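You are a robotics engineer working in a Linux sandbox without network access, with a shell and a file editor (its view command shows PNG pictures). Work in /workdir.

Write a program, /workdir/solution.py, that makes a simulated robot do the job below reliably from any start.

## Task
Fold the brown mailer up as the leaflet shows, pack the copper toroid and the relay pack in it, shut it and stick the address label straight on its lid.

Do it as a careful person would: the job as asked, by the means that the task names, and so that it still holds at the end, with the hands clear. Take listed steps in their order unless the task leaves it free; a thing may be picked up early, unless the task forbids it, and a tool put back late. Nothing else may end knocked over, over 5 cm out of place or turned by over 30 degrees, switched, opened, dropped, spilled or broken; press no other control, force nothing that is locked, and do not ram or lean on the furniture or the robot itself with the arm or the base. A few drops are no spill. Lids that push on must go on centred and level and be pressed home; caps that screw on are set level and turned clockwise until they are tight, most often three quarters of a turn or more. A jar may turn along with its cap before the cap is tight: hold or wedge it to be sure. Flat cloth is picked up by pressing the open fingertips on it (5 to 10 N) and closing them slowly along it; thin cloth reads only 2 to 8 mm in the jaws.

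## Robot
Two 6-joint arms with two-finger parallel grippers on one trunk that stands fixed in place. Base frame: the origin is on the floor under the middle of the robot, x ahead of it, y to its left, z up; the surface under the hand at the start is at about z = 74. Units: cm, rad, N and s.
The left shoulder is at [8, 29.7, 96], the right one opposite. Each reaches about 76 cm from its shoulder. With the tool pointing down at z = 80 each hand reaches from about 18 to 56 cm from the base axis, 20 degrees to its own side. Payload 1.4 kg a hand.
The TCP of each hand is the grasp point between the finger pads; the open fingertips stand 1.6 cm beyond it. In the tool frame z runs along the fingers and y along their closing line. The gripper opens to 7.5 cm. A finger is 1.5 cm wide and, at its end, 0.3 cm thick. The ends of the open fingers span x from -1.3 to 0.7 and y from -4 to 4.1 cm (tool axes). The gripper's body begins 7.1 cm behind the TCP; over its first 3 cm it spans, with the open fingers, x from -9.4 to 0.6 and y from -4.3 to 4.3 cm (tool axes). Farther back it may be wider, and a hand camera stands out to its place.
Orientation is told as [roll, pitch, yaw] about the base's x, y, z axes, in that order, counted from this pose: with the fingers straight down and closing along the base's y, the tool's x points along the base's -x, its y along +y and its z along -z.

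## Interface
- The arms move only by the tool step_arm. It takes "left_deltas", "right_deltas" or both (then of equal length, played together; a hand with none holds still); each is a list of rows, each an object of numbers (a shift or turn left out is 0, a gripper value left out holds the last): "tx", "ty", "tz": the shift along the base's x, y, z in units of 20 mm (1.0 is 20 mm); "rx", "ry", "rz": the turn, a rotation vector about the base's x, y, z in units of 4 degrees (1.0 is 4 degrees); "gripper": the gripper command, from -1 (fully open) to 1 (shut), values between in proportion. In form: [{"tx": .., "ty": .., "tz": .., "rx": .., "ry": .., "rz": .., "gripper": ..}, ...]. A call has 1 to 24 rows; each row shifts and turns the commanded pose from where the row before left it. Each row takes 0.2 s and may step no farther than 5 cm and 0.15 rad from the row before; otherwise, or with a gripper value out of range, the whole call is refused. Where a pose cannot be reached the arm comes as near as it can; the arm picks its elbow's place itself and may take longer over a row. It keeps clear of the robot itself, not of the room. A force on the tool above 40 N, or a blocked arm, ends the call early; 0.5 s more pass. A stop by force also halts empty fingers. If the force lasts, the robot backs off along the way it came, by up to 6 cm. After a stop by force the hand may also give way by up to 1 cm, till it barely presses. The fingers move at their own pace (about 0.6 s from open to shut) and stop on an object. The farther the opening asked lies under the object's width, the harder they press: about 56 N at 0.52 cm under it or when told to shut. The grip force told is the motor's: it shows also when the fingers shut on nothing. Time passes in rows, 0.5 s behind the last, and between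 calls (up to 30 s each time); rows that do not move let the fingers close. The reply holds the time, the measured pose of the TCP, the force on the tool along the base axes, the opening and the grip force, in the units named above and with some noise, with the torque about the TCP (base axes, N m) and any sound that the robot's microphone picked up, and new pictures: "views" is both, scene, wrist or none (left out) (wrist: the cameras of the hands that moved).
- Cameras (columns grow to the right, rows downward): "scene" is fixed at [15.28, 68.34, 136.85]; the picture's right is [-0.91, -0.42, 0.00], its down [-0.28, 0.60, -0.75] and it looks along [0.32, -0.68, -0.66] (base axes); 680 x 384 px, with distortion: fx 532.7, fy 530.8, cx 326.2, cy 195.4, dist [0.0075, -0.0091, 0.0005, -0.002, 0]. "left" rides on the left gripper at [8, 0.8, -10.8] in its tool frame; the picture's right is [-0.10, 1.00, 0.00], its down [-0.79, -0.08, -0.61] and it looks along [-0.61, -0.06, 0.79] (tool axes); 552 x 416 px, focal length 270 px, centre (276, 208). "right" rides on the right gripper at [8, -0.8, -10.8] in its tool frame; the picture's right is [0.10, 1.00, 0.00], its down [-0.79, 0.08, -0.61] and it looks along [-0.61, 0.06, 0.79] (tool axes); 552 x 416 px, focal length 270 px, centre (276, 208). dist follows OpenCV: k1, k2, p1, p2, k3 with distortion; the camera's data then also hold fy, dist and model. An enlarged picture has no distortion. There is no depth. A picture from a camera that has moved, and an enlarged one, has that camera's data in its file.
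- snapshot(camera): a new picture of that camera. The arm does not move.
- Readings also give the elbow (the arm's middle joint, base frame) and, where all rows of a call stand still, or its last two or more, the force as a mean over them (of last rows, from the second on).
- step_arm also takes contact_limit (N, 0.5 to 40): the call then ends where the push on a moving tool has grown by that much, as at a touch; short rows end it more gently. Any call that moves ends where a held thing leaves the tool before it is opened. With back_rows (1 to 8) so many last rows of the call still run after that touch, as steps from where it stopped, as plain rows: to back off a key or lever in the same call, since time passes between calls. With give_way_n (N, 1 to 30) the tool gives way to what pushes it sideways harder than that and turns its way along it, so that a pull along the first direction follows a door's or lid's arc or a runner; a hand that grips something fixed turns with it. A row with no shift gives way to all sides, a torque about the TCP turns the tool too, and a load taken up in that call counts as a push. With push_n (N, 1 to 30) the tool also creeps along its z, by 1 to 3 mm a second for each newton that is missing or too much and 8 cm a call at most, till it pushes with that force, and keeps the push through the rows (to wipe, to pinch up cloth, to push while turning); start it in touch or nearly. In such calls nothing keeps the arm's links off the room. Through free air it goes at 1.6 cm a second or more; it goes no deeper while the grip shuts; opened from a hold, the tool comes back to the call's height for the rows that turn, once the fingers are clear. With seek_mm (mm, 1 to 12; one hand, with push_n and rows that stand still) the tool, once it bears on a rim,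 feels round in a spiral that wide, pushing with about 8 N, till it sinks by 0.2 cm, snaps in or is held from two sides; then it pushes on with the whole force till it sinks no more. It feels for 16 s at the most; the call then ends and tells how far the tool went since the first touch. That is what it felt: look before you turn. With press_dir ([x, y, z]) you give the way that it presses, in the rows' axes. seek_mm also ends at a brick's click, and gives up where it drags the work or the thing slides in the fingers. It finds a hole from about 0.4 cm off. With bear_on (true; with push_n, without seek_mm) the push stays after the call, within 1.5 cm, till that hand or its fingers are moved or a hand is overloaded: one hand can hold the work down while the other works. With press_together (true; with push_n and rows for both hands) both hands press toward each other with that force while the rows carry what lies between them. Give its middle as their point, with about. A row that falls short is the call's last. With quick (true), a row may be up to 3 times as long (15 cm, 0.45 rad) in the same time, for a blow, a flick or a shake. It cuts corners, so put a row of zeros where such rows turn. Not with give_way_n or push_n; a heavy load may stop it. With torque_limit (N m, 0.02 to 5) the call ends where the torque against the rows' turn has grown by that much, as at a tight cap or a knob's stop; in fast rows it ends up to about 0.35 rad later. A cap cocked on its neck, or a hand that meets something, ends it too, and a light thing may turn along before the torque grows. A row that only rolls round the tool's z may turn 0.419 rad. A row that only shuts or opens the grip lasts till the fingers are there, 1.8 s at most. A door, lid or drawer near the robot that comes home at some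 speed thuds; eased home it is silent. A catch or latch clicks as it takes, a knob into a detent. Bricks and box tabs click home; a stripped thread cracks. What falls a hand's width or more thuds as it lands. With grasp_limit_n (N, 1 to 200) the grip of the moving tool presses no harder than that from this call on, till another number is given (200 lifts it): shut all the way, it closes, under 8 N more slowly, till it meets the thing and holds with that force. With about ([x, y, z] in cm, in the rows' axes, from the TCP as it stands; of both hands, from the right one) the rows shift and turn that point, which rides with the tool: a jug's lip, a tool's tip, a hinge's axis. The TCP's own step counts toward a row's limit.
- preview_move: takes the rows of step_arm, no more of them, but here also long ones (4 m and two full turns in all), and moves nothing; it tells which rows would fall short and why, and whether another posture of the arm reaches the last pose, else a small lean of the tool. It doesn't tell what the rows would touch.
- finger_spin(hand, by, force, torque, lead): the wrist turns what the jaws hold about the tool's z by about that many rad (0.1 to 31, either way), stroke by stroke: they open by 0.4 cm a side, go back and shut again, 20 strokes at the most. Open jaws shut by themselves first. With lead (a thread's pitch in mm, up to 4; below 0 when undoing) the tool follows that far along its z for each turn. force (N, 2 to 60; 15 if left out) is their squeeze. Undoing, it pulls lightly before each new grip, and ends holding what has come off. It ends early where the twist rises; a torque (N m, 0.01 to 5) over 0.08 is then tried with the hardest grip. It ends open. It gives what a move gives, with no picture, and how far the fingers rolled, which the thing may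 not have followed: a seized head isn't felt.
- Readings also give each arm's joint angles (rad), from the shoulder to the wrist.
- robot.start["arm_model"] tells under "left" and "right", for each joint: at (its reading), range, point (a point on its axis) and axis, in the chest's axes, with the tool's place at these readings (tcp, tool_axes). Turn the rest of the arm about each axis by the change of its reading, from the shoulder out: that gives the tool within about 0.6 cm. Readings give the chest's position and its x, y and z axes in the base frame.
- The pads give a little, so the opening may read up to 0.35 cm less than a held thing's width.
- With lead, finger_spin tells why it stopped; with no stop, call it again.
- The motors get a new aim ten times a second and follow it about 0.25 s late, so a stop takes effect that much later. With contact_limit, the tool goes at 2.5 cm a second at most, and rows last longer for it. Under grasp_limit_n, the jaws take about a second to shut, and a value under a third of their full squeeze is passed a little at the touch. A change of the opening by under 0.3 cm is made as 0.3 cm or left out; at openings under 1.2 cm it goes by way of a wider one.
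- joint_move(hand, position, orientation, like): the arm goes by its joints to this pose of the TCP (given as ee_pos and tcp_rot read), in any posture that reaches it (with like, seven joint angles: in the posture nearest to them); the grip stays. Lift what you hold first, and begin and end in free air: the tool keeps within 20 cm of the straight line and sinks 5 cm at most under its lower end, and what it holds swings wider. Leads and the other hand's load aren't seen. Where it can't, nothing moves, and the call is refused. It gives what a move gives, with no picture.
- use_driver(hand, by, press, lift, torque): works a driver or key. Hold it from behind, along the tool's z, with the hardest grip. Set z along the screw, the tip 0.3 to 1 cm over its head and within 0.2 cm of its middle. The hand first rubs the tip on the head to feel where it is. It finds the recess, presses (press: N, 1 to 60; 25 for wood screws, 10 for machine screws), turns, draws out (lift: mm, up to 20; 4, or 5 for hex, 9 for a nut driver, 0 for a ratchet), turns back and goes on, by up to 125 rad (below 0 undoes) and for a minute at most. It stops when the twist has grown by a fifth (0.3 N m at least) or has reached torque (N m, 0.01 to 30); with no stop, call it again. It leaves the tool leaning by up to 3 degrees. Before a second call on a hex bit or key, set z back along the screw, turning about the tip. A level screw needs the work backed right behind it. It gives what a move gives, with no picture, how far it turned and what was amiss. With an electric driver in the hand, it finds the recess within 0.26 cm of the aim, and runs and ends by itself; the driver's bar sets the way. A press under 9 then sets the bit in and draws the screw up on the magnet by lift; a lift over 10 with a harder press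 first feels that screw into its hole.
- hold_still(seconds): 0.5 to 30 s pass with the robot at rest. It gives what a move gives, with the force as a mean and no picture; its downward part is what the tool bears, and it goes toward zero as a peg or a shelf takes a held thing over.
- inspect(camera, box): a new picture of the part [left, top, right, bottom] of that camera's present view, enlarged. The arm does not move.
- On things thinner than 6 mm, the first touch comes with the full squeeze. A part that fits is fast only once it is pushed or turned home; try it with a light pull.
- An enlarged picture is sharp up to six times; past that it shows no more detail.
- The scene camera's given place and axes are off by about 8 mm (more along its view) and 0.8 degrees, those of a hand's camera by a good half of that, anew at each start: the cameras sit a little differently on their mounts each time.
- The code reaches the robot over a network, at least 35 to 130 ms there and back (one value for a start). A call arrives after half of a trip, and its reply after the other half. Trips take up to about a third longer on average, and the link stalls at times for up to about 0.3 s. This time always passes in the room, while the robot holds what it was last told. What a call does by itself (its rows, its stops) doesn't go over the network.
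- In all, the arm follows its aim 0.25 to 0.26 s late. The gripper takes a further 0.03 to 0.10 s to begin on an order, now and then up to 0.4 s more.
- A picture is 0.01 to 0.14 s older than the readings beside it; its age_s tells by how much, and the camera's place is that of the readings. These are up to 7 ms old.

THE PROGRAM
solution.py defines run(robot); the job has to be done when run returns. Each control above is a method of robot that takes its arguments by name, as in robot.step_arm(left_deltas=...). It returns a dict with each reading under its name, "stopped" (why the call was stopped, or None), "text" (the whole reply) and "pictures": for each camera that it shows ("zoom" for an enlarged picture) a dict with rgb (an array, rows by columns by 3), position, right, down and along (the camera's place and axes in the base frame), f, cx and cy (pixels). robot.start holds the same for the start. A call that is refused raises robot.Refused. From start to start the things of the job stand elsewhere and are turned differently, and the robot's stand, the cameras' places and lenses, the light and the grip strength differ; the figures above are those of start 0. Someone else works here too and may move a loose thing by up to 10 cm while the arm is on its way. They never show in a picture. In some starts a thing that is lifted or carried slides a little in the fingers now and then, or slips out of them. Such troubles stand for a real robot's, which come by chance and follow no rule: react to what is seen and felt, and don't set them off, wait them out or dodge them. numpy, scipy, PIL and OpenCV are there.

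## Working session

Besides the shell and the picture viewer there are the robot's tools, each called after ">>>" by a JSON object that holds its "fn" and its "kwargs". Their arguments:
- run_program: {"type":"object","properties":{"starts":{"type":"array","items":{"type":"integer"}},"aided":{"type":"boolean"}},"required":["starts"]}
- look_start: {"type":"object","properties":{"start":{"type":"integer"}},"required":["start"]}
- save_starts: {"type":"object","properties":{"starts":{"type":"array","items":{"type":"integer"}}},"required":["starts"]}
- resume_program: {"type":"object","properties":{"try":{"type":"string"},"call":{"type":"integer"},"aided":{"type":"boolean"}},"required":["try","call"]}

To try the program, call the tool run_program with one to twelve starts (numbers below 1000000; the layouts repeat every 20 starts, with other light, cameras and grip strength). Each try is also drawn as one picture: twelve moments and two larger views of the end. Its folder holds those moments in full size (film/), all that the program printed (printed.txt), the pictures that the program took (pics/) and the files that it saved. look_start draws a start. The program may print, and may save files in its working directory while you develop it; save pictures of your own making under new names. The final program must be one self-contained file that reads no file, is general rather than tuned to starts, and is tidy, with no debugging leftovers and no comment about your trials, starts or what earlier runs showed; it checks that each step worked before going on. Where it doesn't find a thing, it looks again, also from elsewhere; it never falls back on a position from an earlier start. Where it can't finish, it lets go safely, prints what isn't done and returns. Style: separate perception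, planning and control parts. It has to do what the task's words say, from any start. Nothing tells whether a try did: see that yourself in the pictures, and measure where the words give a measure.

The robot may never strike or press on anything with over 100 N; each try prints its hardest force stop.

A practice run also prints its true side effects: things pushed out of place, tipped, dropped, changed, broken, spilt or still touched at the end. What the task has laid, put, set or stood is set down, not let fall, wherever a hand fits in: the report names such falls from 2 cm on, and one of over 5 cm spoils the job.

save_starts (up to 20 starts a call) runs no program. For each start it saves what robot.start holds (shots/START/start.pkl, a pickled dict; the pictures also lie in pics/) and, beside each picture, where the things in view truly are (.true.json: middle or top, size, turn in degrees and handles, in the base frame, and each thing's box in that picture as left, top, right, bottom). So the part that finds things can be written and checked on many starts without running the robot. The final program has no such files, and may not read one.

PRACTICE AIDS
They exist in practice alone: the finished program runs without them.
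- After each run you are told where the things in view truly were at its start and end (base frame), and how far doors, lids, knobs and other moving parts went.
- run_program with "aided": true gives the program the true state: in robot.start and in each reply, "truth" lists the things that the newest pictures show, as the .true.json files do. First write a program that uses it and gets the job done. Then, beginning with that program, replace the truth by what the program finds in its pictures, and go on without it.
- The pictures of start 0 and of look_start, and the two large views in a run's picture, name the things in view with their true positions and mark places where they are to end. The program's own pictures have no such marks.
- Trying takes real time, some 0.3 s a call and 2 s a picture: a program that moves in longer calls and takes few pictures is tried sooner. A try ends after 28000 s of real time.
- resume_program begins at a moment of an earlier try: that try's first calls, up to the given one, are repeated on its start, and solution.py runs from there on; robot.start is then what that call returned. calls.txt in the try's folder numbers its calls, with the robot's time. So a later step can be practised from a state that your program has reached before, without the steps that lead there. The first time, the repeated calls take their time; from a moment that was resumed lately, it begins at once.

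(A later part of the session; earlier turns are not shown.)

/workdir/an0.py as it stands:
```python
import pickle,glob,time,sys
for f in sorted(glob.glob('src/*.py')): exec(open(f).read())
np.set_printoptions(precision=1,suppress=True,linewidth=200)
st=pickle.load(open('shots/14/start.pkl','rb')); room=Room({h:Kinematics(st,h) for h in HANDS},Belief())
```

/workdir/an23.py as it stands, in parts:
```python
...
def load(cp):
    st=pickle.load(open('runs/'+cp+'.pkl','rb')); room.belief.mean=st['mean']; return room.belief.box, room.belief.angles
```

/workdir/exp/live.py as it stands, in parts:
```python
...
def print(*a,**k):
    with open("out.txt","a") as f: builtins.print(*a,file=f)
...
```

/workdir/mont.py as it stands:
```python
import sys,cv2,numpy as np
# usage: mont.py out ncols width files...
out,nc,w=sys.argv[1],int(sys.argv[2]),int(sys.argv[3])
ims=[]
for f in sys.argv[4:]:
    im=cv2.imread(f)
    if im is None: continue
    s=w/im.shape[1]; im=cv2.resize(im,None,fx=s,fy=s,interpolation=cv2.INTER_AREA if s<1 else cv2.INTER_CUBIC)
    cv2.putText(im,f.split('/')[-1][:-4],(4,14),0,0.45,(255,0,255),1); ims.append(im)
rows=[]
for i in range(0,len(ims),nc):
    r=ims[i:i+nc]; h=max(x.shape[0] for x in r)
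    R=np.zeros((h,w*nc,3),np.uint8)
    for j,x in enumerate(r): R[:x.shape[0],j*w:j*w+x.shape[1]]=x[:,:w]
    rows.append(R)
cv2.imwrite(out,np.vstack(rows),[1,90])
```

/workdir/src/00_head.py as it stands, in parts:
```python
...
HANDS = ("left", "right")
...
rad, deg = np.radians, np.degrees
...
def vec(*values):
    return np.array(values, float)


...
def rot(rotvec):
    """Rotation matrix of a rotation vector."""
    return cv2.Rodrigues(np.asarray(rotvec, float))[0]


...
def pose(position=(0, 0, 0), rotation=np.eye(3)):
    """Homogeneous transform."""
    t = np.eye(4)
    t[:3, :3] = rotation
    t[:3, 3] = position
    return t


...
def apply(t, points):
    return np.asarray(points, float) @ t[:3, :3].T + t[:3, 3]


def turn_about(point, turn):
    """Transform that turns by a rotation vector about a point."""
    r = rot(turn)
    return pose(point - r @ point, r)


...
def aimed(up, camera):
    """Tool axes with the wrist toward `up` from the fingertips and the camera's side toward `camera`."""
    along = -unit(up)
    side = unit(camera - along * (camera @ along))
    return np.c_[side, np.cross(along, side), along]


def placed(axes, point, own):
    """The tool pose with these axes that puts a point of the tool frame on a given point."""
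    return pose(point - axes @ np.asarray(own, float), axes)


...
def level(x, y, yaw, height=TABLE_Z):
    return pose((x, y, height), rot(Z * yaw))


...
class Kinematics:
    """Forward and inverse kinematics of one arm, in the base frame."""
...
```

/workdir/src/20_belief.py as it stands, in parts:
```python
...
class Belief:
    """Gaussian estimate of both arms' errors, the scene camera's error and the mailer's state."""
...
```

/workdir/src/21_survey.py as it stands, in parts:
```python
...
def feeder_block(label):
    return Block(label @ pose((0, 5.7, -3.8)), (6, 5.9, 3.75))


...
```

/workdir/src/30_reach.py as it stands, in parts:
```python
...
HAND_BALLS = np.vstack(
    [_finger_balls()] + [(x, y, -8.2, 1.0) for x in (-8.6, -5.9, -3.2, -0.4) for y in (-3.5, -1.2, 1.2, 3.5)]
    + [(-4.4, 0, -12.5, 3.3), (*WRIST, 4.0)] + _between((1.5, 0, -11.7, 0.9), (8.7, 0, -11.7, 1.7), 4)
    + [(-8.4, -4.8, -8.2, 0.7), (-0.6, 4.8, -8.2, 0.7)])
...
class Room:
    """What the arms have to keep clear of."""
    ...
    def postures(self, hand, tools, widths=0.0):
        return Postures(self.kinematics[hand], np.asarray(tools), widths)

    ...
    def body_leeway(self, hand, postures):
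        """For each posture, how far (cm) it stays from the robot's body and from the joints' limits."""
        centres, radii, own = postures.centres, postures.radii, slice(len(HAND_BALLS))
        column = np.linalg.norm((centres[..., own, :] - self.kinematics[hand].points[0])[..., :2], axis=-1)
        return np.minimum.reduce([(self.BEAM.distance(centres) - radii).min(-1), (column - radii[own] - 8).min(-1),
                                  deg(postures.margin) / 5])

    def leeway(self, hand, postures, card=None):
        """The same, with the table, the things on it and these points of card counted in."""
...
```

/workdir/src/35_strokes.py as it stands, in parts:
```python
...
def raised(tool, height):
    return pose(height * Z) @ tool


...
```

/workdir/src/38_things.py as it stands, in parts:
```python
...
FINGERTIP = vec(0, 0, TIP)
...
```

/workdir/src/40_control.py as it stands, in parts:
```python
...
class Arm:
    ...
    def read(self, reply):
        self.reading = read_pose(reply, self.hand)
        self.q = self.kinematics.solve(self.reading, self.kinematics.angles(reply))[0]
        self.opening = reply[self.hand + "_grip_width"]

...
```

View /workdir/v/a.jpg

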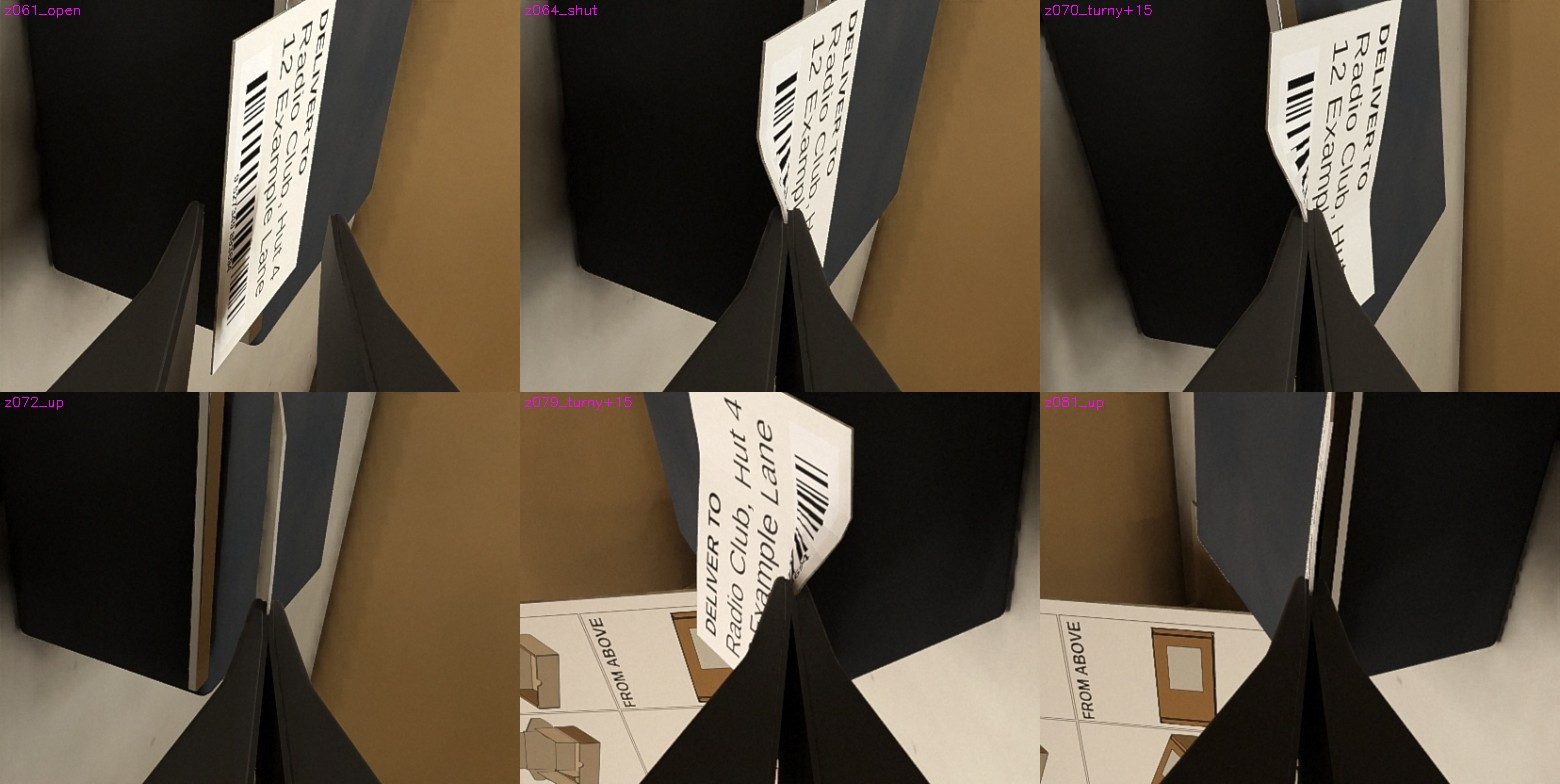

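```bash
cd /workdir && cat src/30_reach.py && sed -n '/def feeder_block/,/^def \|^class /p' src/*.py && sed -n '/^def choose_hold/,$p' src/32_routes.py && sed -n '/^def lid_presses/,$p' src/36_pushes.py; cat an61.py | head -20; ls shots | head -30
```

```text
# ---------------------------------------------------------------- planning: what the arms can reach

WRIST = vec(-4.4, 0, -16.62)  # where the last two joints' axes meet, in the tool frame


def _between(a, b, count):
    return [np.asarray(a) + (np.asarray(b) - np.asarray(a)) * share for share in np.linspace(0, 1, count)]


def finger_section(back):
    """A finger's extent along the tool's x, and its thickness, so far behind its tip."""
    return -0.55 - 0.87 * back, 0.6, np.interp(back, [0, 2.6, 7], [0.28, 0.65, 2.1])


def _finger_balls():
    balls = []
    for back in (0.3, 1.1, 2.1, 3.3, 4.7, 6.2, 7.7):
        low, high, thickness = finger_section(back)
        radius = max(thickness / 2, 0.3)
        balls += [(x, thickness / 2, TIP - back, radius)
                  for x in np.linspace(low + radius, high - radius, 2 + int((high - low) / 2.2))]
    balls.append((-8.6, 1.1, -6.3, 1.15))
    return np.vstack([np.array(balls) * [1, side, 1, 1] for side in (-1, 1)])


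# Balls that cover a hand with shut fingers (x, y, z in the tool frame, and radius); the fingers' come first, their racks' last.
FINGER_BALLS = len(_finger_balls())
HAND_BALLS = np.vstack(
    [_finger_balls()] + [(x, y, -8.2, 1.0) for x in (-8.6, -5.9, -3.2, -0.4) for y in (-3.5, -1.2, 1.2, 3.5)]
    + [(-4.4, 0, -12.5, 3.3), (*WRIST, 4.0)] + _between((1.5, 0, -11.7, 0.9), (8.7, 0, -11.7, 1.7), 4)
    + [(-8.4, -4.8, -8.2, 0.7), (-0.6, 4.8, -8.2, 0.7)])
JAW_SIDES = np.r_[np.sign(HAND_BALLS[:FINGER_BALLS, 1]), np.zeros(len(HAND_BALLS) - FINGER_BALLS - 2), 1, -1]


class Postures:
    """Closed-form joint angles of one arm for an array of tool poses, and balls that cover the arm."""

    UPPER, FORE, FORE_SKEW, LINK = 26.4, 25.22, rad(13.76), 7.39

    def __init__(self, kinematics, tools, widths=0.0):
        side = -SIDES[kinematics.hand]
        column, shoulder_z = kinematics.points[0], kinematics.points[1, 2]
        axes, origin = tools[..., :3, :3], tools[..., :3, 3]
        wrist = origin + axes @ WRIST
        away = (wrist - column) * [1, 1, 0]
        distance = np.linalg.norm(away, axis=-1)
        out = away / distance[..., None]
        across = np.cross(Z, out)
        dot = lambda a, b: np.sum(a * b, -1)
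        in_plane = lambda angle: out * np.sin(angle)[..., None] + Z * np.cos(angle)[..., None]
        along = axes[..., 2]
        dip = (np.arctan2(dot(along, out), along[..., 2]) + rad(80)) % rad(360) - rad(80)
        link, knuckle = in_plane(dip), in_plane(dip + rad(90))
        r, z = distance - self.LINK * np.sin(dip) - 2.0, wrist[..., 2] - self.LINK * np.cos(dip) - shoulder_z
        bend = np.arccos(np.clip((r ** 2 + z ** 2 - self.UPPER ** 2 - self.FORE ** 2) / (2 * self.UPPER * self.FORE), -1, 1))
        lift = np.arctan2(r, z) - np.arctan2(self.FORE * np.sin(bend), self.UPPER + self.FORE * np.cos(bend))
        elbow = bend + self.FORE_SKEW
        spin = np.arctan2(-side * dot(axes[..., 0], np.cross(along, knuckle)), dot(axes[..., 0], knuckle))
        self.q = np.stack([-side * np.arctan2(out[..., 1], out[..., 0]), lift, elbow, dip - lift - elbow,
                           np.arccos(np.clip(-side * dot(along, across), -1, 1)), spin], -1)
        low, high = kinematics.limits.T
        self.margin = np.minimum(np.minimum(self.q - low, high - self.q).min(-1), bend - rad(33))

        fourth, fore = wrist - self.LINK * link, in_plane(lift + bend)
        arm = (_between(fourth - 24 * fore, fourth - 5 * fore, 6) + [fourth - 1.1 * across, fourth + 1.1 * across]
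               + _between(fourth + 2 * link - 5.2 * knuckle, wrist - 6.2 * knuckle, 3))
        own = HAND_BALLS[:, :3] + (np.asarray(widths)[..., None] / 2 * JAW_SIDES)[..., None] * Y
        hand = origin[..., None, :] + own @ np.swapaxes(axes, -1, -2)
        self.centres = np.concatenate([hand, np.stack(arm, -2)], -2)
        self.radii = np.r_[HAND_BALLS[:, 3], [3.0] * 6, [4.3] * 2, [3.7] * 3]


def clearance(a, b, radii):
    """Least distance between two sets of balls; leading axes broadcast."""
    apart = np.linalg.norm(a[..., :, None, :] - b[..., None, :, :], axis=-1)
    return (apart - radii[:, None] - radii[None, :]).min((-1, -2))


TIP_CORNERS = np.array([(x, y, TIP) for x in (-0.55, 0.6) for y in (-0.28, 0.28)])
ARM_GAP = 1.5


def tip_corner(axes, direction):
    """The corner of the shut fingertips that lies farthest along a direction."""
    return TIP_CORNERS[np.argmax(TIP_CORNERS @ axes.T @ direction)]


class Block:
    """An obstacle: a box with a pose and half sizes."""

    def __init__(self, place, half):
        self.place, self.half = place, np.asarray(half, float)

    def distance(self, points):
        beyond = np.abs(apply(inv(self.place), points)) - self.half
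        return np.linalg.norm(np.maximum(beyond, 0), axis=-1) + np.minimum(beyond.max(-1), 0)


class Room:
    """What the arms have to keep clear of."""

    BEAM = Block(pose((0, 0, 81)), (16.6, 43, 5.3))

    def __init__(self, kinematics, belief):
        self.kinematics, self.belief, self.things = kinematics, belief, {}
        self.caution = 0.0  # more distance to keep from the robot itself, after it has refused a move

    def without(self, *names):
        room = copy.copy(self)
        room.things = {name: thing for name, thing in self.things.items() if name not in names}
        return room

    def postures(self, hand, tools, widths=0.0):
        return Postures(self.kinematics[hand], np.asarray(tools), widths)

    def commanded(self, hand, steps):
        """The postures that the motors are sent to for these steps: off by the arm's errors, and farther in a push."""
        arm, tools = self.kinematics[hand], []
        for step, q in zip(steps, self.postures(hand, [step.target for step in steps]).q):
            tool = step.target if step.force is None else arm.chain(q + arm.lead(q, step.force, step.at))[0]
            tools.append(twisted(tool, -self.belief.arm_error(hand, error_basis(arm, q, 0))))
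        return self.postures(hand, tools, [step.width or 0 for step in steps])

    def body_leeway(self, hand, postures):
        """For each posture, how far (cm) it stays from the robot's body and from the joints' limits."""
        centres, radii, own = postures.centres, postures.radii, slice(len(HAND_BALLS))
        column = np.linalg.norm((centres[..., own, :] - self.kinematics[hand].points[0])[..., :2], axis=-1)
        return np.minimum.reduce([(self.BEAM.distance(centres) - radii).min(-1), (column - radii[own] - 8).min(-1),
                                  deg(postures.margin) / 5])

    def leeway(self, hand, postures, card=None):
        """The same, with the table, the things on it and these points of card counted in."""
        centres, radii, body = postures.centres, postures.radii, slice(FINGER_BALLS, None)
        gaps = [self.body_leeway(hand, postures), (centres[..., body, 2] - radii[body] - TABLE_Z).min(-1)]
        gaps += [(block.distance(centres) - radii).min(-1) for block in self.things.values()]
        if card is not None and len(card):
            gaps.append((cKDTree(card).query(centres, distance_upper_bound=9)[0] - radii).min(-1))
        return np.minimum.reduce(gaps)

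    def allows(self, hand, stroke, card, margin=0.4):
        """Whether a hand can go through these steps."""
        postures = self.postures(hand, [step.target for step in stroke], [step.width or 0 for step in stroke])
        return (self.leeway(hand, postures, card).min() > margin
                and self.body_leeway(hand, self.commanded(hand, stroke)).min() > 0.6 + self.caution)
def feeder_block(label):
    return Block(label @ pose((0, 5.7, -3.8)), (6, 5.9, 3.75))


def white_paper(picture, distance):
def choose_hold(room, hand, frame, holds, stroke, states):
    """The first of these holds that leaves room for the other hand's stroke and for the panels it moves, or None."""
    tools, touched = np.array([hold.tool for hold in holds]), holds[0].touched
    tilt = max(state.get("tilt", 0) for state in states) * isinstance(holds[0], FrontGrip)
    states = [{**state, "tilt": 0.0} for state in states] if tilt else states
    postures = room.postures(hand, frame @ np.stack([tools, [hold.approach for hold in holds]], 1), holds[0].width)
    fit = room.leeway(hand, postures, standing_card(frame, [states[0], states[-1]], touched)).min(1) > 0.6
    fit &= room.leeway(hand, room.postures(hand, frame @ tools), standing_card(frame, states, touched)) > 0.6
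    fit &= room.leeway(hand, room.postures(hand, frame @ tilted(tilt) @ tools)) > 0.6
    worker = room.commanded(OTHER[hand], [step.within(frame) for step in stroke])
    for index in np.flatnonzero(fit):
        if clearance(postures.centres[index, :, None], worker.centres, worker.radii).min() > ARM_GAP:
            pushing = room.commanded(hand, [Step(holds[index].tool, force=holds[index].force).within(frame)])
            if min(room.body_leeway(hand, pushing).min() - 0.4, clearance(pushing.centres, worker.centres, worker.radii).min() - ARM_GAP) > room.caution:
                return holds[index]
    return None
def lid_presses(hand, frame, spot, force):
    """Ways to press on the level lid."""
    return presses(hand, [spot], frame, HEIGHT + CARD, force, ("lid", "tuck", "left wing", "right wing"))


def lid_press(room, frame, spot, force, hands=HANDS):
    """The first hand and hold with room for pressing on a spot of the lid, or None."""
    return next(((hand, hold) for hand in hands for hold in lid_presses(hand, frame, spot, force)
                 if room.allows(hand, [Step(hold.tool, 0, hold.force).within(frame)], None)), None)


class FrontStop:
    """A finger before the front wall, for the mailer to lean on."""

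    width, touched = 0.0, ("front",)

    def __init__(self, axes, along):
        self.tool = placed(axes, vec(along, -HALF_WIDTH, 3.2), tip_corner(axes, Y))
        self.force, self.approach = Y * 0.01, pose(vec(0, -2, 2)) @ self.tool

    def taking(self):
        return [Step(pose(vec(0, -y, z)) @ self.tool) for y, z in ((2, 1), (1.8, 0), (1.2, 0), (0.6, 0), (0, 0))]

    def loosening(self):
        return []

    def leaving(self):
        return [Step(pose(vec(0, -y, 0)) @ self.tool @ pose(-back * Z)) for y, back in ((0.5, 0), (1, 1), (1, 3), (1, 5), (1, 7))]


class Shutting:
    """Shuts the lid with one open hand: its front finger bends the tuck in, the other closes on the lid behind it,
    the wedge so held is led in behind the front wall, and the rear finger presses the lid down. The other hand keeps
    the mailer from sliding while the lid is steep."""

    REACH, WIDE = 3.6, 5.6  # of the fingertips beyond the tuck's crease, and their opening at first

    def __init__(self, hand, angles, side, first):
        """The wrist leans to the side throughout, and at first by so many degrees to the front."""
        self.hand, self.rest, self.hold = hand, angles, None
        self.upright = aimed(Z + SIDES[hand] * X * math.tan(rad(side)), SIDES[hand] * X)
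        start, bent = vec(deg(angles["lid"]), deg(angles["tuck"]), first), vec(10, 100, -20)
        wedge = lambda lid, tuck: (lid + tuck / 2 - 90, 2 * self.REACH * math.cos(rad(tuck / 2)))
        mixes = lambda a, b, count: np.linspace(a, b, count + 1)[1:]
        self.approach = raised(self.step("tuck", start[:2], first, self.WIDE).target, 2.5)
        self.bending = [Step(raised(self.approach, -down), self.WIDE) for down in (1, 1.8, 2.4)]
        self.bending += [self.step("tuck", row[:2], row[2], self.WIDE, row[3]) for row in mixes([*start, 0.8], [*bent, 2.5], 7)]
        self.bending += [self.step("tuck", row[:2], *row[2:], 2.5) for row in mixes([*bent, self.WIDE], [18, 102, *wedge(18, 102)], 4)]
        self.leaning = [self.step("lid", state, *wedge(*state), 2.5, np.interp(state[0], [20, 50], [2.5, 1.3]))
                        for state in mixes([18, 102], [46, 108], 8)]
        self.leading = [self.step("lid", state, *wedge(*state), 3, 0.7) for state in ((49, 113), (52, 117), (55, 117), (58, 115))]
        self.leading += [self.step("lid", (lid, 90), 26, 3.8, 3.5) for lid in mixes(58, 72, 4)]
        self.pressing = [self.step("lid", (lid, 90), lean, width, 4) for lid, lean, width in mixes([72, 26, 3.8], [77, 0, 4.4], 5)]
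        self.pressing += [self.step("lid", (lid, 90), 0, width, force) for lid, width, force in (
            (78, 5.4, 5), (79, 6.4, 5), (83, 6.4, 6), (87, 6.4, 8), (90, 6.4, 10), (90, 6.4, 13), (90, 6.4, 13))]

    def state(self, lid, tuck):
        return {**self.rest, "lid": rad(lid), "tuck": rad(tuck)}

    def step(self, panel, state, lean, width, down=0.0, forward=0.0):
        """The step with a fingertip on the tuck or the lid, at these angles of the two; the wrist leans to the front."""
        way, axes = 1 if panel == "tuck" else -1, rot(X * rad(lean)) @ self.upright
        spot = vec(SIDES[self.hand], PANELS["tuck"][1][1] + way * self.REACH, 0)
        tip = vec(0.6, -way * np.sign(self.upright[1, 1]) * width / 2, TIP)
        return Step(placed(axes, apply(panel_poses(self.state(*state))[panel], spot), tip), width, -Z * down - Y * forward, tip)

    def fits(self, room, frame, _):
        held = [Step(self.approach, self.WIDE)] + self.bending[::3] + self.leaning[::-4]
        if not room.allows(self.hand, [step.within(frame) for step in held + self.leading[::-3] + self.pressing[::2]], None):
            return False
        s = -SIDES[self.hand]
        stops = [FrontStop(leaning(s * side, front, s * X), s * along) for along in (1, 2.5) for side in (48, 56) for front in (14, 24)]
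        self.hold = choose_hold(room, OTHER[self.hand], frame, stops, held, [self.rest, self.state(46, 106)])
        return self.hold is not None


def shuttings(angles):
    return (Shutting(hand, angles, side, first) for first in (-8, 4) for side in (30, 40) for hand in HANDS)
exec(open('an33.py').read())
def rig_of(tr,n):
    st,R,B,places=state(tr,n); arms={}
    for h in HANDS:
        a=Arm.__new__(Arm); a.__dict__.update(st['arms'][h]); a.belief=B; a.kinematics=R.kinematics[h]; arms[h]=a
    return st,R,B,arms
def detail(R,h,P,card):
    c,r=P.centres,P.radii; body=slice(FINGER_BALLS,None)
    g=dict(body=R.body_leeway(h,P),table_z=(c[...,body,2]-r[body]-TABLE_Z).min(-1),card=(cKDTree(card).query(c)[0]-r).min(-1),**{k:(b.distance(c)-r).min(-1) for k,b in R.things.items()})
    return g
if __name__=='__main__':
  for tr,n in (('133_start84',201),('133_start91',395)):
    if n==395:
        st,R,B,arms=rig_of(tr,385); P,B2,T=pics_of('runs/%s/k395_obs.pkl'%tr); reassess(B2,P,[],None); B.mean=B2.mean
        now=vantages(R,B.box,B.angles)
    else:
        st,R,B,arms=rig_of(tr,n); now={h:arms[h].goal for h in HANDS}
    plan=fitting(R,B.box,wall_creases(B.angles),B.angles); print(tr,F(B.box),plan.hand)
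    targets={plan.hand:B.box@plan.drawn_back(plan.stages[0]),OTHER[plan.hand]:B.box@plan.hold.approach}
    card=apply(B.box,mailer_points(B.angles))
0
1
10
11
12
13
14
15
16
17
18
19
2
3
4
5
6
7
8
9
```

```bash
cd /workdir && cat an33.py | head -30; ls shots/2 shots/2/pics; python3 - <<'E'
import json,glob
for s in range(20):
    T={}
    for f in glob.glob('shots/%d/pics/*.true.json'%s):
        d=json.load(open(f))
        d=d if isinstance(d,list) else d.get('things',d)
        for t in d: T[t['name']]=t
    print(s,[(k,v.get('centre'),v.get('yaw')) for k,v in T.items() if 'label' in k])
E
sed -n '/^class Table/,$p' src/21_survey.py
```

```text
exec(open('an25.py').read())
np.set_printoptions(precision=2,suppress=True,linewidth=200)
F=lambda f:None if f is None else np.r_[f[:2,3],deg(yaw_of(f))].round(1)
def state(tr,n):
    st=pickle.load(open('runs/%s/cp%03d.pkl'%(tr,n),'rb')); B=Belief(); B.mean,B.cov=st['mean'],st['cov']
    R=Room({h:Kinematics(st['start'],h) for h in HANDS},B); tb=Table.__new__(Table); tb.__dict__.update(st['table']); R.things['table']=tb; R.things['feeder']=feeder_block(st['label'])
    places={i:st['places'][i.name] for i in ITEMS if i.name in st['places']}
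    for i,f in places.items(): R.things[i.name]=i.block(f)
    return st,R,B,places
if 0:
  for tr,n in (('119_start25',51),('119_start34',50),('119_start37',42)):
    st,R,B,places=state(tr,n)
    for h in HANDS:
        a=st['arms'][h]; print(tr,h,'mount',a['mount'][:3,3]-a['nominal_mount'][:3,3],B.mean[B.part[h]][:22])
shots/2:
pics
start.pkl

shots/2/pics:
000_left.json
000_left.png
000_left.true.json
000_right.json
000_right.png
000_right.true.json
000_scene.json
000_scene.png
000_scene.true.json
0 [('address label', [40.0, -22.6, 81.6], -54.0), ('label feeder', [44.6, -19.2, 77.7], -54.0)]
1 [('address label', [36.9, -48.6, 81.6], -89.0)]
2 [('address label', [26.8, -36.8, 81.6], -93.0)]
3 [('address label', [42.9, -42.1, 81.6], -123.0)]
4 [('address label', [45.9, -28.7, 81.6], -71.0)]
5 [('address label', [47.5, -33.1, 81.6], -98.0)]
6 [('address label', [59.3, -41.1, 81.6], -88.0)]
7 [('address label', [40.9, -35.9, 81.6], -113.0)]
8 [('address label', [44.9, -31.8, 81.6], -81.0)]
9 [('address label', [42.4, -36.0, 81.6], -95.0)]
10 [('address label', [42.7, -47.8, 81.6], -89.0)]
11 [('address label', [43.9, -39.9, 81.6], -58.0)]
12 [('address label', [32.5, -43.5, 81.6], -109.0)]
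13 [('address label', [43.1, -32.5, 81.6], -77.0), ('label feeder', [48.6, -31.2, 77.7], -77.0)]
14 [('address label', [57.9, -29.0, 81.6], -109.0)]
15 [('address label', [54.0, -36.1, 81.6], -58.0)]
16 [('address label', [26.5, -45.5, 81.6], -69.0)]
17 [('address label', [38.1, -37.2, 81.6], -107.0)]
18 [('address label', [59.8, -31.3, 81.6], -67.0)]
19 [('address label', [34.3, -40.2, 81.6], -53.0)]
class Table:
    """The table's near edge, and as an obstacle whatever stands on its far half: all that was not seen to be bare."""

    FAR_HALF, STEEPNESS = 48, rad(68)

    def __init__(self, pictures, blank):
        self.bare = np.zeros(TABLE_GRID.shape[:2], bool)
        away = cKDTree(apply(blank, BLANK)).query(TABLE_GRID, distance_upper_bound=5)[0]
        for picture in pictures:
            colours = picture.colours
            shade = cv2.GaussianBlur(np.log(colours.light), (0, 0), 0.8)
            busy = cv2.morphologyEx(shade, cv2.MORPH_GRADIENT, disc(2)) > 0.075
            plain = cv2.morphologyEx(np.uint8(from_above(picture, colours.pale & ~busy) > 0.99), cv2.MORPH_OPEN, disc(3))
            labels = cv2.connectedComponents(plain, connectivity=4)[1]
            self.bare |= np.isin(labels, np.setdiff1d(labels[away < 3], 0))
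        nearest = np.where(self.bare & (away > 1), TABLE_GRID[..., 0], np.inf).min(0)[np.abs(TABLE_GRID[0, :, 1]) < 40]
        self.edge = np.percentile(nearest[np.isfinite(nearest)], 40)
        self.clear((away < 2) | (TABLE_GRID[..., 0] < self.FAR_HALF) | (np.abs(TABLE_GRID[..., 1]) > 50))

    def clear(self, cells):
        """Counts these cells as bare."""
        self.bare |= cells
        labels = cv2.connectedComponents(np.uint8(self.bare), connectivity=4)[1]
        taken = cv2.morphologyEx(np.uint8(labels != labels[0, 0]), cv2.MORPH_OPEN, disc(3))
        outside, inside = (cv2.distanceTransform(mask, cv2.DIST_L2, 5) for mask in (1 - taken, taken))
        self.away = np.minimum(outside - inside, 200) * CELL

    def shows_bare(self, points):
        """Whether the bare table would be seen at these points of its plane."""
        return (points[..., 0] > self.edge + 1.5) & (np.abs(points[..., 1]) < 48) & (self.distance(points) > 1)

    def distance(self, points):
        cells = np.clip(np.rint((points[..., :2] - TABLE_GRID[0, 0, :2]) / CELL).astype(int), 0, np.array(self.away.shape) - 1)
        return (self.away[cells[..., 0], cells[..., 1]] * math.sin(self.STEEPNESS)
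                + (points[..., 2] - TABLE_Z) * math.cos(self.STEEPNESS))
```

```bash
cd /workdir && cat an25.py | head -8; cat > an70.py <<'E'
exec(open('an33.py').read())
LAB={0:(40,-22.6,-54),1:(36.9,-48.6,-89),2:(26.8,-36.8,-93),3:(42.9,-42.1,-123),4:(45.9,-28.7,-71),5:(47.5,-33.1,-98),6:(59.3,-41.1,-88),7:(40.9,-35.9,-113),8:(44.9,-31.8,-81),9:(42.4,-36,-95),10:(42.7,-47.8,-89),11:(43.9,-39.9,-58),12:(32.5,-43.5,-109),13:(43.1,-32.5,-77),14:(57.9,-29,-109),15:(54,-36.1,-58),16:(26.5,-45.5,-69),17:(38.1,-37.2,-107),18:(59.8,-31.3,-67),19:(34.3,-40.2,-53)}
def room_for(s):
    start=pickle.load(open('shots/%d/start.pkl'%s,'rb')); B=Belief(); R=Room({h:Kinematics(start,h) for h in HANDS},B)
    x,y,a=LAB[s]; L=level(x,y,rad(a),81.6); R.things['feeder']=feeder_block(L); return R,L
def tools(camera,slant,pitch,roll=20):
    flat=placed(rot(Z*rad(slant))@aimed(-Y,camera*X),vec(0,-1.65,0),FINGERTIP)
    g=turn_about(vec(0,-0.87,0),-X*rad(pitch))@flat; tip=apply(g,FINGERTIP)
    return dict(grip=g,app=g@pose(-3.2*Z),view=raised(g@pose(-6.5*Z),1.5),rp=turn_about(tip,Y*rad(roll))@g,rm=turn_about(tip,-Y*rad(roll))@g,up=pose(vec(0,-1,4))@g)
if __name__=='__main__':
  for s in range(20):
    R,L=room_for(s); print('layout',s,LAB[s])
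    for hand in HANDS:
      for cam in (1,-1):
        rows=[]
        for pitch in (15,25,35,45,55,65):
            row=''
            for slant in (-80,-65,-45,-22,0,22,45,65,80):
                T=tools(cam,slant,pitch); P=R.postures(hand,[L@t for t in T.values()],[2.6,2.6,2.6,0,0,0]); l=dict(zip(T,R.leeway(hand,P)))
                body=min(R.body_leeway(hand,P)[:3])
                base=min(l['grip'],l['app'],l['up'])
                row+= '.' if base<0.4 else 'v' if l['view']<0.4 else '*' if min(l['rp'],l['rm'])>0.4 else '+' if l['rp']>0.4 else '-' if l['rm']>0.4 else 'o'
            rows.append(row)
        if any(set(r)!={'.'} for r in rows): print('  ',hand,'%+d'%cam,' | '.join(rows))
E
python3 an70.py
```

```text
exec(open('an0.py').read())
def pics_of(path):
    D=pickle.load(open(path,'rb')); out=[]
    for d in D['pics']:
        p=Picture.__new__(Picture); p.__dict__.update(d); p.smooth=cv2.GaussianBlur(p.rgb.astype(np.float32),(0,0),0.7)+4; p.warmth=1-p.smooth[...,2]/p.smooth[...,0]; p.__dict__.setdefault('sleeves',np.zeros((0,3))); out.append(p)
    B=Belief(); B.mean,B.cov=D['mean'].copy(),D['cov'].copy()
    return out,B,D['truth']
layout 0 (40, -22.6, -54)
   left -1 ......... | ......... | .+o...... | .+-...... | .+-...... | ++-......
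   right +1 ......... | ......... | .v....... | ..+*v.... | ..+**.... | ..+*-....
   right -1 .....-... | ....**v.. | .v..**-.. | .v+***-.. | .v****-.. | .v****v..
layout 1 (36.9, -48.6, -89)
   right +1 ......... | ......... | .++...... | ..++..... | ..+*..... | ..+*.....
   right -1 ....*-... | ...v**... | ...+**... | v++***v.. | v+****v.. | v+****...
layout 2 (26.8, -36.8, -93)
   left -1 ......... | ......... | ......... | ......... | .o....... | +o.......
   right +1 ......... | ......... | ......... | ......... | ......... | ..+*.....
   right -1 ......... | ......... | ......... | ......... | ....v.-.. | ....**-..
layout 3 (42.9, -42.1, -123)
   right +1 ..++..... | ..+**.... | ..+***-.. | ..*****.. | ..+****.. | ..+****..
   right -1 ......... | ......-.. | ....*---. | ....***.. | ....**-.. | ....**-..
layout 4 (45.9, -28.7, -71)
   left +1 ..+...... | ......... | ......... | ......... | ......... | .........
   left -1 +v....... | ++....... | +o....... | +o....... | +o....... | +o.......
   right +1 .....v... | ..+.v.... | .++**.... | ..***.... | ..+**.... | ..+**....
   right -1 .....--.. | .v..**-.. | ..+***-.. | ..*****.. | ..****-.. | .v****-..
layout 5 (47.5, -33.1, -98)
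   left +1 ..+o..... | ..oo..... | ..o...... | ......... | ......... | .........
   left -1 o+o...... | oo-...... | .o....... | ......... | ......... | .........
   right +1 ..++..... | ..+**vv.. | .v+***v.. | ..****v.. | ..+***v.. | ..+***v..
   right -1 ......-.. | ...+v--.. | ...***--. | ...****.. | ...***-.. | ...***-..
layout 6 (59.3, -41.1, -88)
   right +1 ..++*+... | ..+**+... | .++**+... | ..***+... | ..+***... | ..+***...
   right -1 .o++*--.. | .o+***-.. | .+****... | .+****... | .+****... | .+***-...
layout 7 (40.9, -35.9, -113)
   left +1 ..+*..... | ..oo..... | ..oo..... | ......... | ......... | .........
   left -1 .+*...... | .o-...... | .o-...... | ......... | ......... | .........
   right +1 ..++..... | ..+*v.... | ..+**.-.. | ..*****.. | ..+****.. | ..+****..
   right -1 ......... | ......-.. | .....---. | ....***.. | ....**-.. | ....**-..
layout 8 (44.9, -31.8, -81)
   left +1 ..+...... | ..v...... | ......... | ......... | ......... | .........
   left -1 ++....... | ++....... | +o....... | +o....... | oo....... | oo.......
   right +1 ..+...... | ..++.v... | .++**v... | ..***.... | ..+**v... | ..+**v...
   right -1 .....--.. | ..+.**-.. | ..+***-.. | ..*****.. | ..****-.. | ..****-..
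layout 9 (42.4, -36, -95)
   left +1 ..+...... | ..o...... | ......... | ......... | ......... | .........
   left -1 ++....... | oo....... | oo....... | oo....... | ......... | .........
   right +1 ..+...... | ..++..... | .++*v*... | ..****... | ..+***... | ..+***...
   right -1 ......-.. | .....--.. | ...***-v. | ...****.. | ...***-.. | ...***-..
layout 10 (42.7, -47.8, -89)
   right +1 ......... | ..+.+.... | .+++v.... | ..+*..... | ..+*..... | ..+*v....
   right -1 ....*-... | ...+**v.. | v++***v.. | v++***v.. | v+****v.. | v+****...
layout 11 (43.9, -39.9, -58)
   right +1 ......... | ......... | ......... | ..v...... | ......... | .........
   right -1 ....*v... | ...+*-... | ..v***... | ..+***... | .+***-... | .+***-...
layout 12 (32.5, -43.5, -109)
   right +1 ......... | ..+...... | .++...... | ..**..... | ..+**.... | ..+**v...
   right -1 ......... | .....v-.. | .....*-v. | ....+**.. | ...***-.. | ...***-..
layout 13 (43.1, -32.5, -77)
   left +1 ..v...... | ......... | ......... | ......... | ......... | .........
   left -1 +v....... | +o....... | +o....... | +o....... | +o....... | oo.......
   right +1 ......... | ..+...... | .+++*.... | ..***.... | ..+**.... | ..+**....
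   right -1 .....--.. | ....**-.. | ..+v**-.. | ..*****.. | ..****-.. | ..****-..
layout 14 (57.9, -29, -109)
   right +1 ...**..-v | ...***--v | ...****-v | ...****-v | ...****-v | ...+***-v
   right -1 ...-*.-.. | ....-*-.. | ....-*--. | ....**-.. | ....**-.. | ....**-..
layout 15 (54, -36.1, -58)
   right +1 ....v.... | ..++..... | .+++..... | ..+...... | ..+...... | .........
   right -1 ...+*-... | ..+***... | .++**-... | ++***-... | ++***v... | ++***....
layout 16 (26.5, -45.5, -69)
   right +1 .....v... | ......... | ......... | ......... | ......... | .........
   right -1 ......... | .....v... | ....+*... | ....+*... | ....**... | ...v**...
layout 17 (38.1, -37.2, -107)
   left +1 ..+...... | ..+o..... | ..o...... | ......... | ......... | .........
   left -1 ++....... | o+-...... | oo-...... | oo....... | ......... | .........
   right +1 ..+...... | ..+*..... | .v+*..... | ..****... | ..+***... | ..+***...
   right -1 ......... | ......-.. | .....*--. | ...v***.. | ...***-.. | ...***-..
layout 18 (59.8, -31.3, -67)
   right +1 ..+v+v... | ..+*+.... | .++*+.... | ..+*+.... | ..+*+.... | ..+**....
   right -1 o+.+*-... | o++***... | ++****... | ++****... | ++***-... | ++***....
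layout 19 (34.3, -40.2, -53)
   right -1 ......... | .....v... | ...v+-... | ...***... | ...***... | ..+***...
```

```bash
cd /workdir && cat sub.py && cp -r src old/src_0350 && tail -12 runs/136_start131/out.txt | cut -c1-200; tail -5 runs/136_start131/log.txt | cut -c1-250; python3 mont.py v/a.jpg 2 760 runs/136_start131/film/1[01]*.png; cat src/32_routes.py | sed -n 1,95p
```

```text
def sub(f,a,b,n=1):
    s=open(f).read(); assert a in s,(f,a); open(f,'w').write(s.replace(a,b) if n==0 else s.replace(a,b,n))
def between(f,a,b,new):
    s=open(f).read(); i=s.index(a); j=s.index(b,i) if b else len(s); open(f,'w').write(s[:i]+new+s[j:])
    ~~~~~~~~~~^^^^^^^^^^^^^^^^^^^^^^^^^^^^^^^^^^^^^^^^^^^^^^^^^^^^^^^^
  File "solution.py", line 2308, in travel
    self.play({hand: [Step(stage[hand], jaws[hand][int(row >= clear)]) for row, stage in enumerate(stages)]
    ~~~~~~~~~^^^^^^^^^^^^^^^^^^^^^^^^^^^^^^^^^^^^^^^^^^^^^^^^^^^^^^^^^^^^^^^^^^^^^^^^^^^^^^^^^^^^^^^^^^^^^^
               for hand in HANDS if hand in targets or hand in widths})
               ^^^^^^^^^^^^^^^^^^^^^^^^^^^^^^^^^^^^^^^^^^^^^^^^^^^^^^^^
  File "solution.py", line 2266, in play
    played = self.send({hand: self.arms[hand].rows(steps[hand], courses[hand]) for hand in paths}, **options)
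  File "solution.py", line 2255, in send
    raise Trouble("a hand was stopped")
<run_path>.Trouble: a hand was stopped

40 57.5 l12r12 [37.07, 31.04, 93.83] w0.00 f[-5.7, 0.4, -2.6] | [34.73, -1.2, 83.48] w0.00 f[-4.7, -9.7, 0.0]
42 60.6 l11r11 [37.06, 30.88, 93.9] w0.00 f[2.1, 0.0, 1.3] | [38.22, -5.85, 82.84] w0.00 f[6.5, 5.7, -1.6]
44 64.3 l14r14 [36.9, 30.89, 93.9] w0.00 f[7.0, 1.2, 1.1] | [38.53, 2.88, 83.69] w0.00 f[-3.0, -6.0, 1.6]
46 68.2 l15r15 [36.71, 30.96, 93.76] w0.00 f[2.6, 1.3, -2.1] | [43.94, -42.64, 95.34] w0.00 f[1.9, 0.3, -1.8]
48 72.9 r18 [36.71, 30.96, 93.74] w0.00 f[0.9, -0.1, -0.1] | [36.53, -45.27, 86.06] w2.59 f[-0.3, 3.6, -0.6]
def rest_pose(hand, height=94.0):
    """A place for a hand that has nothing to do."""
    side = -SIDES[hand]
    return pose((36, 30 * side, height), aimed(Z - 0.2 * X, -X + 0.3 * side * Y))


def sweep(room, route, stride, turn):
    """Tool poses of both hands on the way through a list of joint angles, in steps of a given size."""
    stages = []
    for start, end in zip(route, route[1:]):
        poses = lambda share: {hand: room.kinematics[hand].chain(start[hand] + share * (end[hand] - start[hand]))[0] for hand in HANDS}
        coarse = [poses(share) for share in np.linspace(0, 1, 5)]
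        steps = np.array([gap(a[hand], b[hand]) for a, b in zip(coarse, coarse[1:]) for hand in HANDS]) / [stride, turn]
        count = max(1, math.ceil(4 * steps.max()))
        stages += [poses((i + 1) / count) for i in range(count)]
    return stages


def lifted(room, hand, tool, height):
    """Joint angles with the fingertips at least so high, as nearly over the given pose as the arm can."""
    rise = max(0.0, height - apply(tool, [0, 0, TIP])[2])
    inward = unit((room.kinematics[hand].points[0] - tool[:3, 3]) * [1, 1, 0])
    tilts = [turn_about(tool[:3, 3], np.cross(Z, inward) * rad(tilt)) @ tool for tilt in (0, 10, 20, 30, 40)]
    postures = room.postures(hand, [raised(option, rise) for option in tilts])
    return postures.q[np.argmax(postures.margin > rad(4))]


def plan_route(room, now, targets, widths, card):
    """Poses for both hands, row by row, from the present ones to the targets, clear of everything and slower where
    room is scant, and the row from which on the fingers may move; `widths` are their openings at the start and at the end."""
    goals = {**now, **targets}
    joints = lambda tools: {hand: room.postures(hand, tools[hand]).q for hand in HANDS}
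    rests = joints({hand: rest_pose(hand) for hand in HANDS})
    top = max([card[:, 2].max()] + [TABLE_Z + 2]) + 2.5

    def candidates(now, goals):
        start, end = joints(now), joints(goals)
        yield [start, end]
        for height in (top, top + 4, top + 9):
            up, over = ({hand: lifted(room, hand, tools[hand], height) if hand in targets else start[hand]
                         for hand in HANDS} for tools in (now, goals))
            yield [start, up, end]
            yield [start, over, end]
            yield [start, up, over, end]
            for hand in targets if len(targets) == 2 else ():
                yield [start, up, {**up, hand: over[hand]}, over, end]
            yield [start, up, {**up, **{hand: rests[hand] for hand in targets}}, over, end]

    def routes():
        """The plain ways first, then those on which a hand leaves or arrives along its fingers."""
        yield from candidates(now, goals)
        for back in (7, 13):
            for hand in targets:
                away, before = ({**tools, hand: tools[hand] @ pose(-back * Z)} for tools in (now, goals))
                yield from (route + [joints(goals)] for route in candidates(now, before))
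                yield from ([joints(now)] + route for route in candidates(away, goals))

    def leeways(tools):
        shares = np.linspace(0, 1, len(tools))
        postures = {hand: room.postures(hand, [stage[hand] for stage in tools], np.interp(shares, [0.3, 0.6], widths[hand])) for hand in HANDS}
        apart = clearance(postures["left"].centres, postures["right"].centres, postures["left"].radii)
        return np.array([room.leeway(hand, postures[hand], card) for hand in targets] + [apart - 0.5])

    def shortfall(route):
        lacks = np.maximum(needed[:, None] - leeways(sweep(room, route, 2.0, 0.15)), 0)
        return lacks.max() + 0.03 * lacks.sum()

    def bent(route, lack):
        """The route with its corners shifted at random, for as long as that gives more room."""
        random = np.random.default_rng(0)
        route = route[:1] + [{hand: a[hand] + (b[hand] - a[hand]) * share for hand in HANDS} for a, b in zip(route, route[1:]) for share in (0.5, 1)]
        for _ in range(500):
            trial, hand, first = list(route), random.choice(list(targets)), random.integers(1, len(route) - 1)
            shift = random.normal(0, rad(random.choice([3, 8])), 6)
            for i in range(first, min(first + random.integers(1, 4), len(route) - 1)):
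                trial[i] = {**route[i], hand: route[i][hand] + shift}
            lack, route = min((lack, route), (shortfall(trial), trial), key=lambda pair: pair[0])
            if lack < 0.05:
                break
        return lack, route

    needed, best = np.minimum(leeways([now, goals]).min(1) - 0.15, 1.5), (np.inf, None)
    for route in routes():
        best = min(best, (shortfall(route), route), key=lambda pair: pair[0])
        if best[0] == 0:
            break
    lack, route = best if best[0] < 0.15 else bent(best[1], best[0])
    if lack > 0.8:
        raise Trouble("no clear way for the hands")
    stages = sweep(room, route, 1.2, 0.037)
    paces, rows = 1 + np.digitize(minimum_filter1d(leeways(stages).min(0), 5), [2, 3.5]), [-1]
    while rows[-1] < len(stages) - 1:
        rows.append(min(rows[-1] + paces[rows[-1] + 1], len(stages) - 1))
    return [stages[row] for row in rows[1:]], np.searchsorted(rows[1:], len(stages) // 3)
```

View /workdir/v/a.jpg

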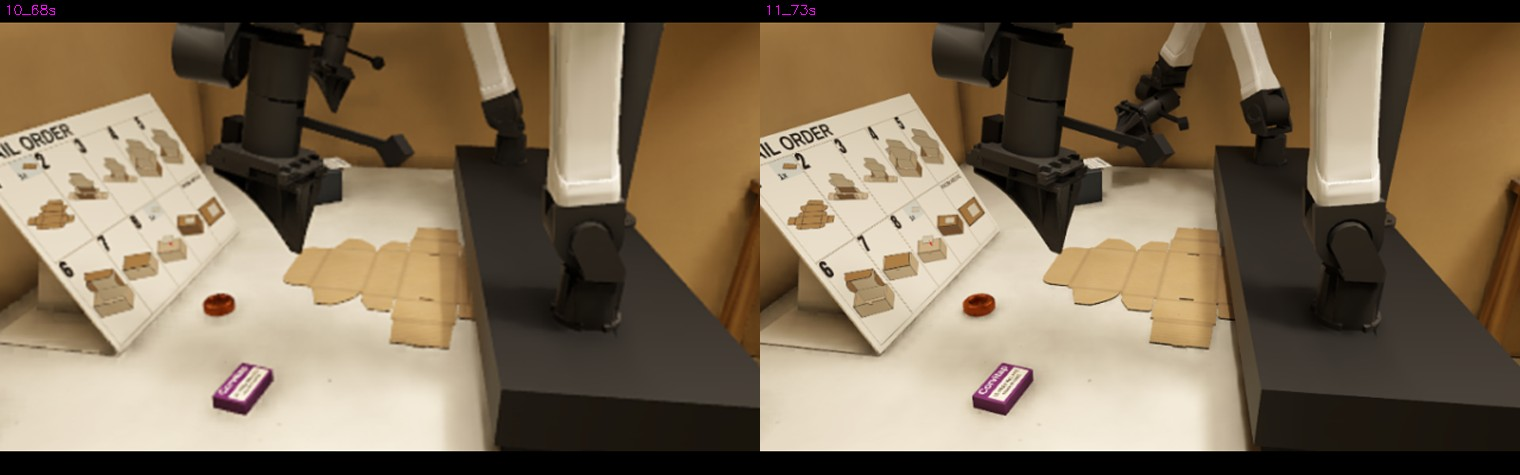

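```bash
cd /workdir && cat > an71.py <<'E'
exec(open('an70.py').read().split("if __name__")[0])
R,L=room_for(11)
T=tools(-1,0,25); P=R.postures('right',[L@t for t in T.values()],2.6)
for k,c in zip(T,P.centres):
    i=np.argmin(c[:,1]-P.radii); print(k,c[i],P.radii[i],i-len(HAND_BALLS), 'min x',(c[:,0]-P.radii)[len(HAND_BALLS):].min()); 
print(P.centres[2,len(HAND_BALLS):]); print(R.body_leeway('right',P))
E
python3 an71.py; cat runs/136_start131/calls.txt | tail -3 | cut -c1-600; grep "^   \[" runs/136_start131/out.txt | tail -3; python3 mont.py v/a.jpg 3 520 runs/136_start131/s0*survey_right.jpg runs/136_start131/s047*.jpg runs/136_start121/s0*survey_right.jpg; ls runs/136_start131/pics | head -40 | tr '\n' ' '
```

```text
grip [ 34.86 -56.92  92.64] 3.7 10 min x 16.075856146386705
app [ 32.32 -59.05  93.18] 3.7 10 min x 14.261136291236497
view [ 29.57 -61.2   95.03] 3.7 10 min x 12.09427275280244
rp [ 36.52 -59.45  88.88] 3.7 10 min x 17.93862857779444
rm [ 32.64 -53.68  95.04] 3.7 10 min x 14.883828670905132
up [ 34.   -57.65  96.38] 3.7 10 min x 13.636399584000703
[[ 15.09 -42.04 118.52]
 [ 16.67 -44.13 115.77]
 [ 18.25 -46.22 113.02]
 [ 19.83 -48.31 110.26]
 [ 21.41 -50.4  107.51]
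 [ 22.99 -52.49 104.76]
 [ 24.19 -55.91 101.14]
 [ 25.94 -54.58 101.14]
 [ 28.37 -59.62 100.14]
 [ 28.97 -60.41  97.58]
 [ 29.57 -61.2   95.03]]
[5.38 4.97 4.69 4.38 6.4  5.23]
46 68.2 s step_arm
47 68.3 s inspect
48 72.9 s step_arm
   [48] the right forearm leant on something, up to 10 N
   [48] stopped in row 18 (right hand): the arm was blocked; the commanded pose is now the measured one
000_left.json 000_left.png 000_right.json 000_right.png 000_scene.json 000_scene.png 002_zoom.json 002_zoom.png 003_zoom.json 003_zoom.png 006_zoom.json 006_zoom.png 007_zoom.json 007_zoom.png 009_zoom.json 009_zoom.png 010_zoom.json 010_zoom.png 013_zoom.json 013_zoom.png 015_left.json 015_left.png 016_right.json 016_right.png 019_left.json 019_left.png 020_right.json 020_right.png 022_left.json 022_left.png 023_right.json 023_right.png 024_scene.json 024_scene.png 027_left.json 027_left.png 029_left.json 029_left.png 032_left.json 032_left.png 
```

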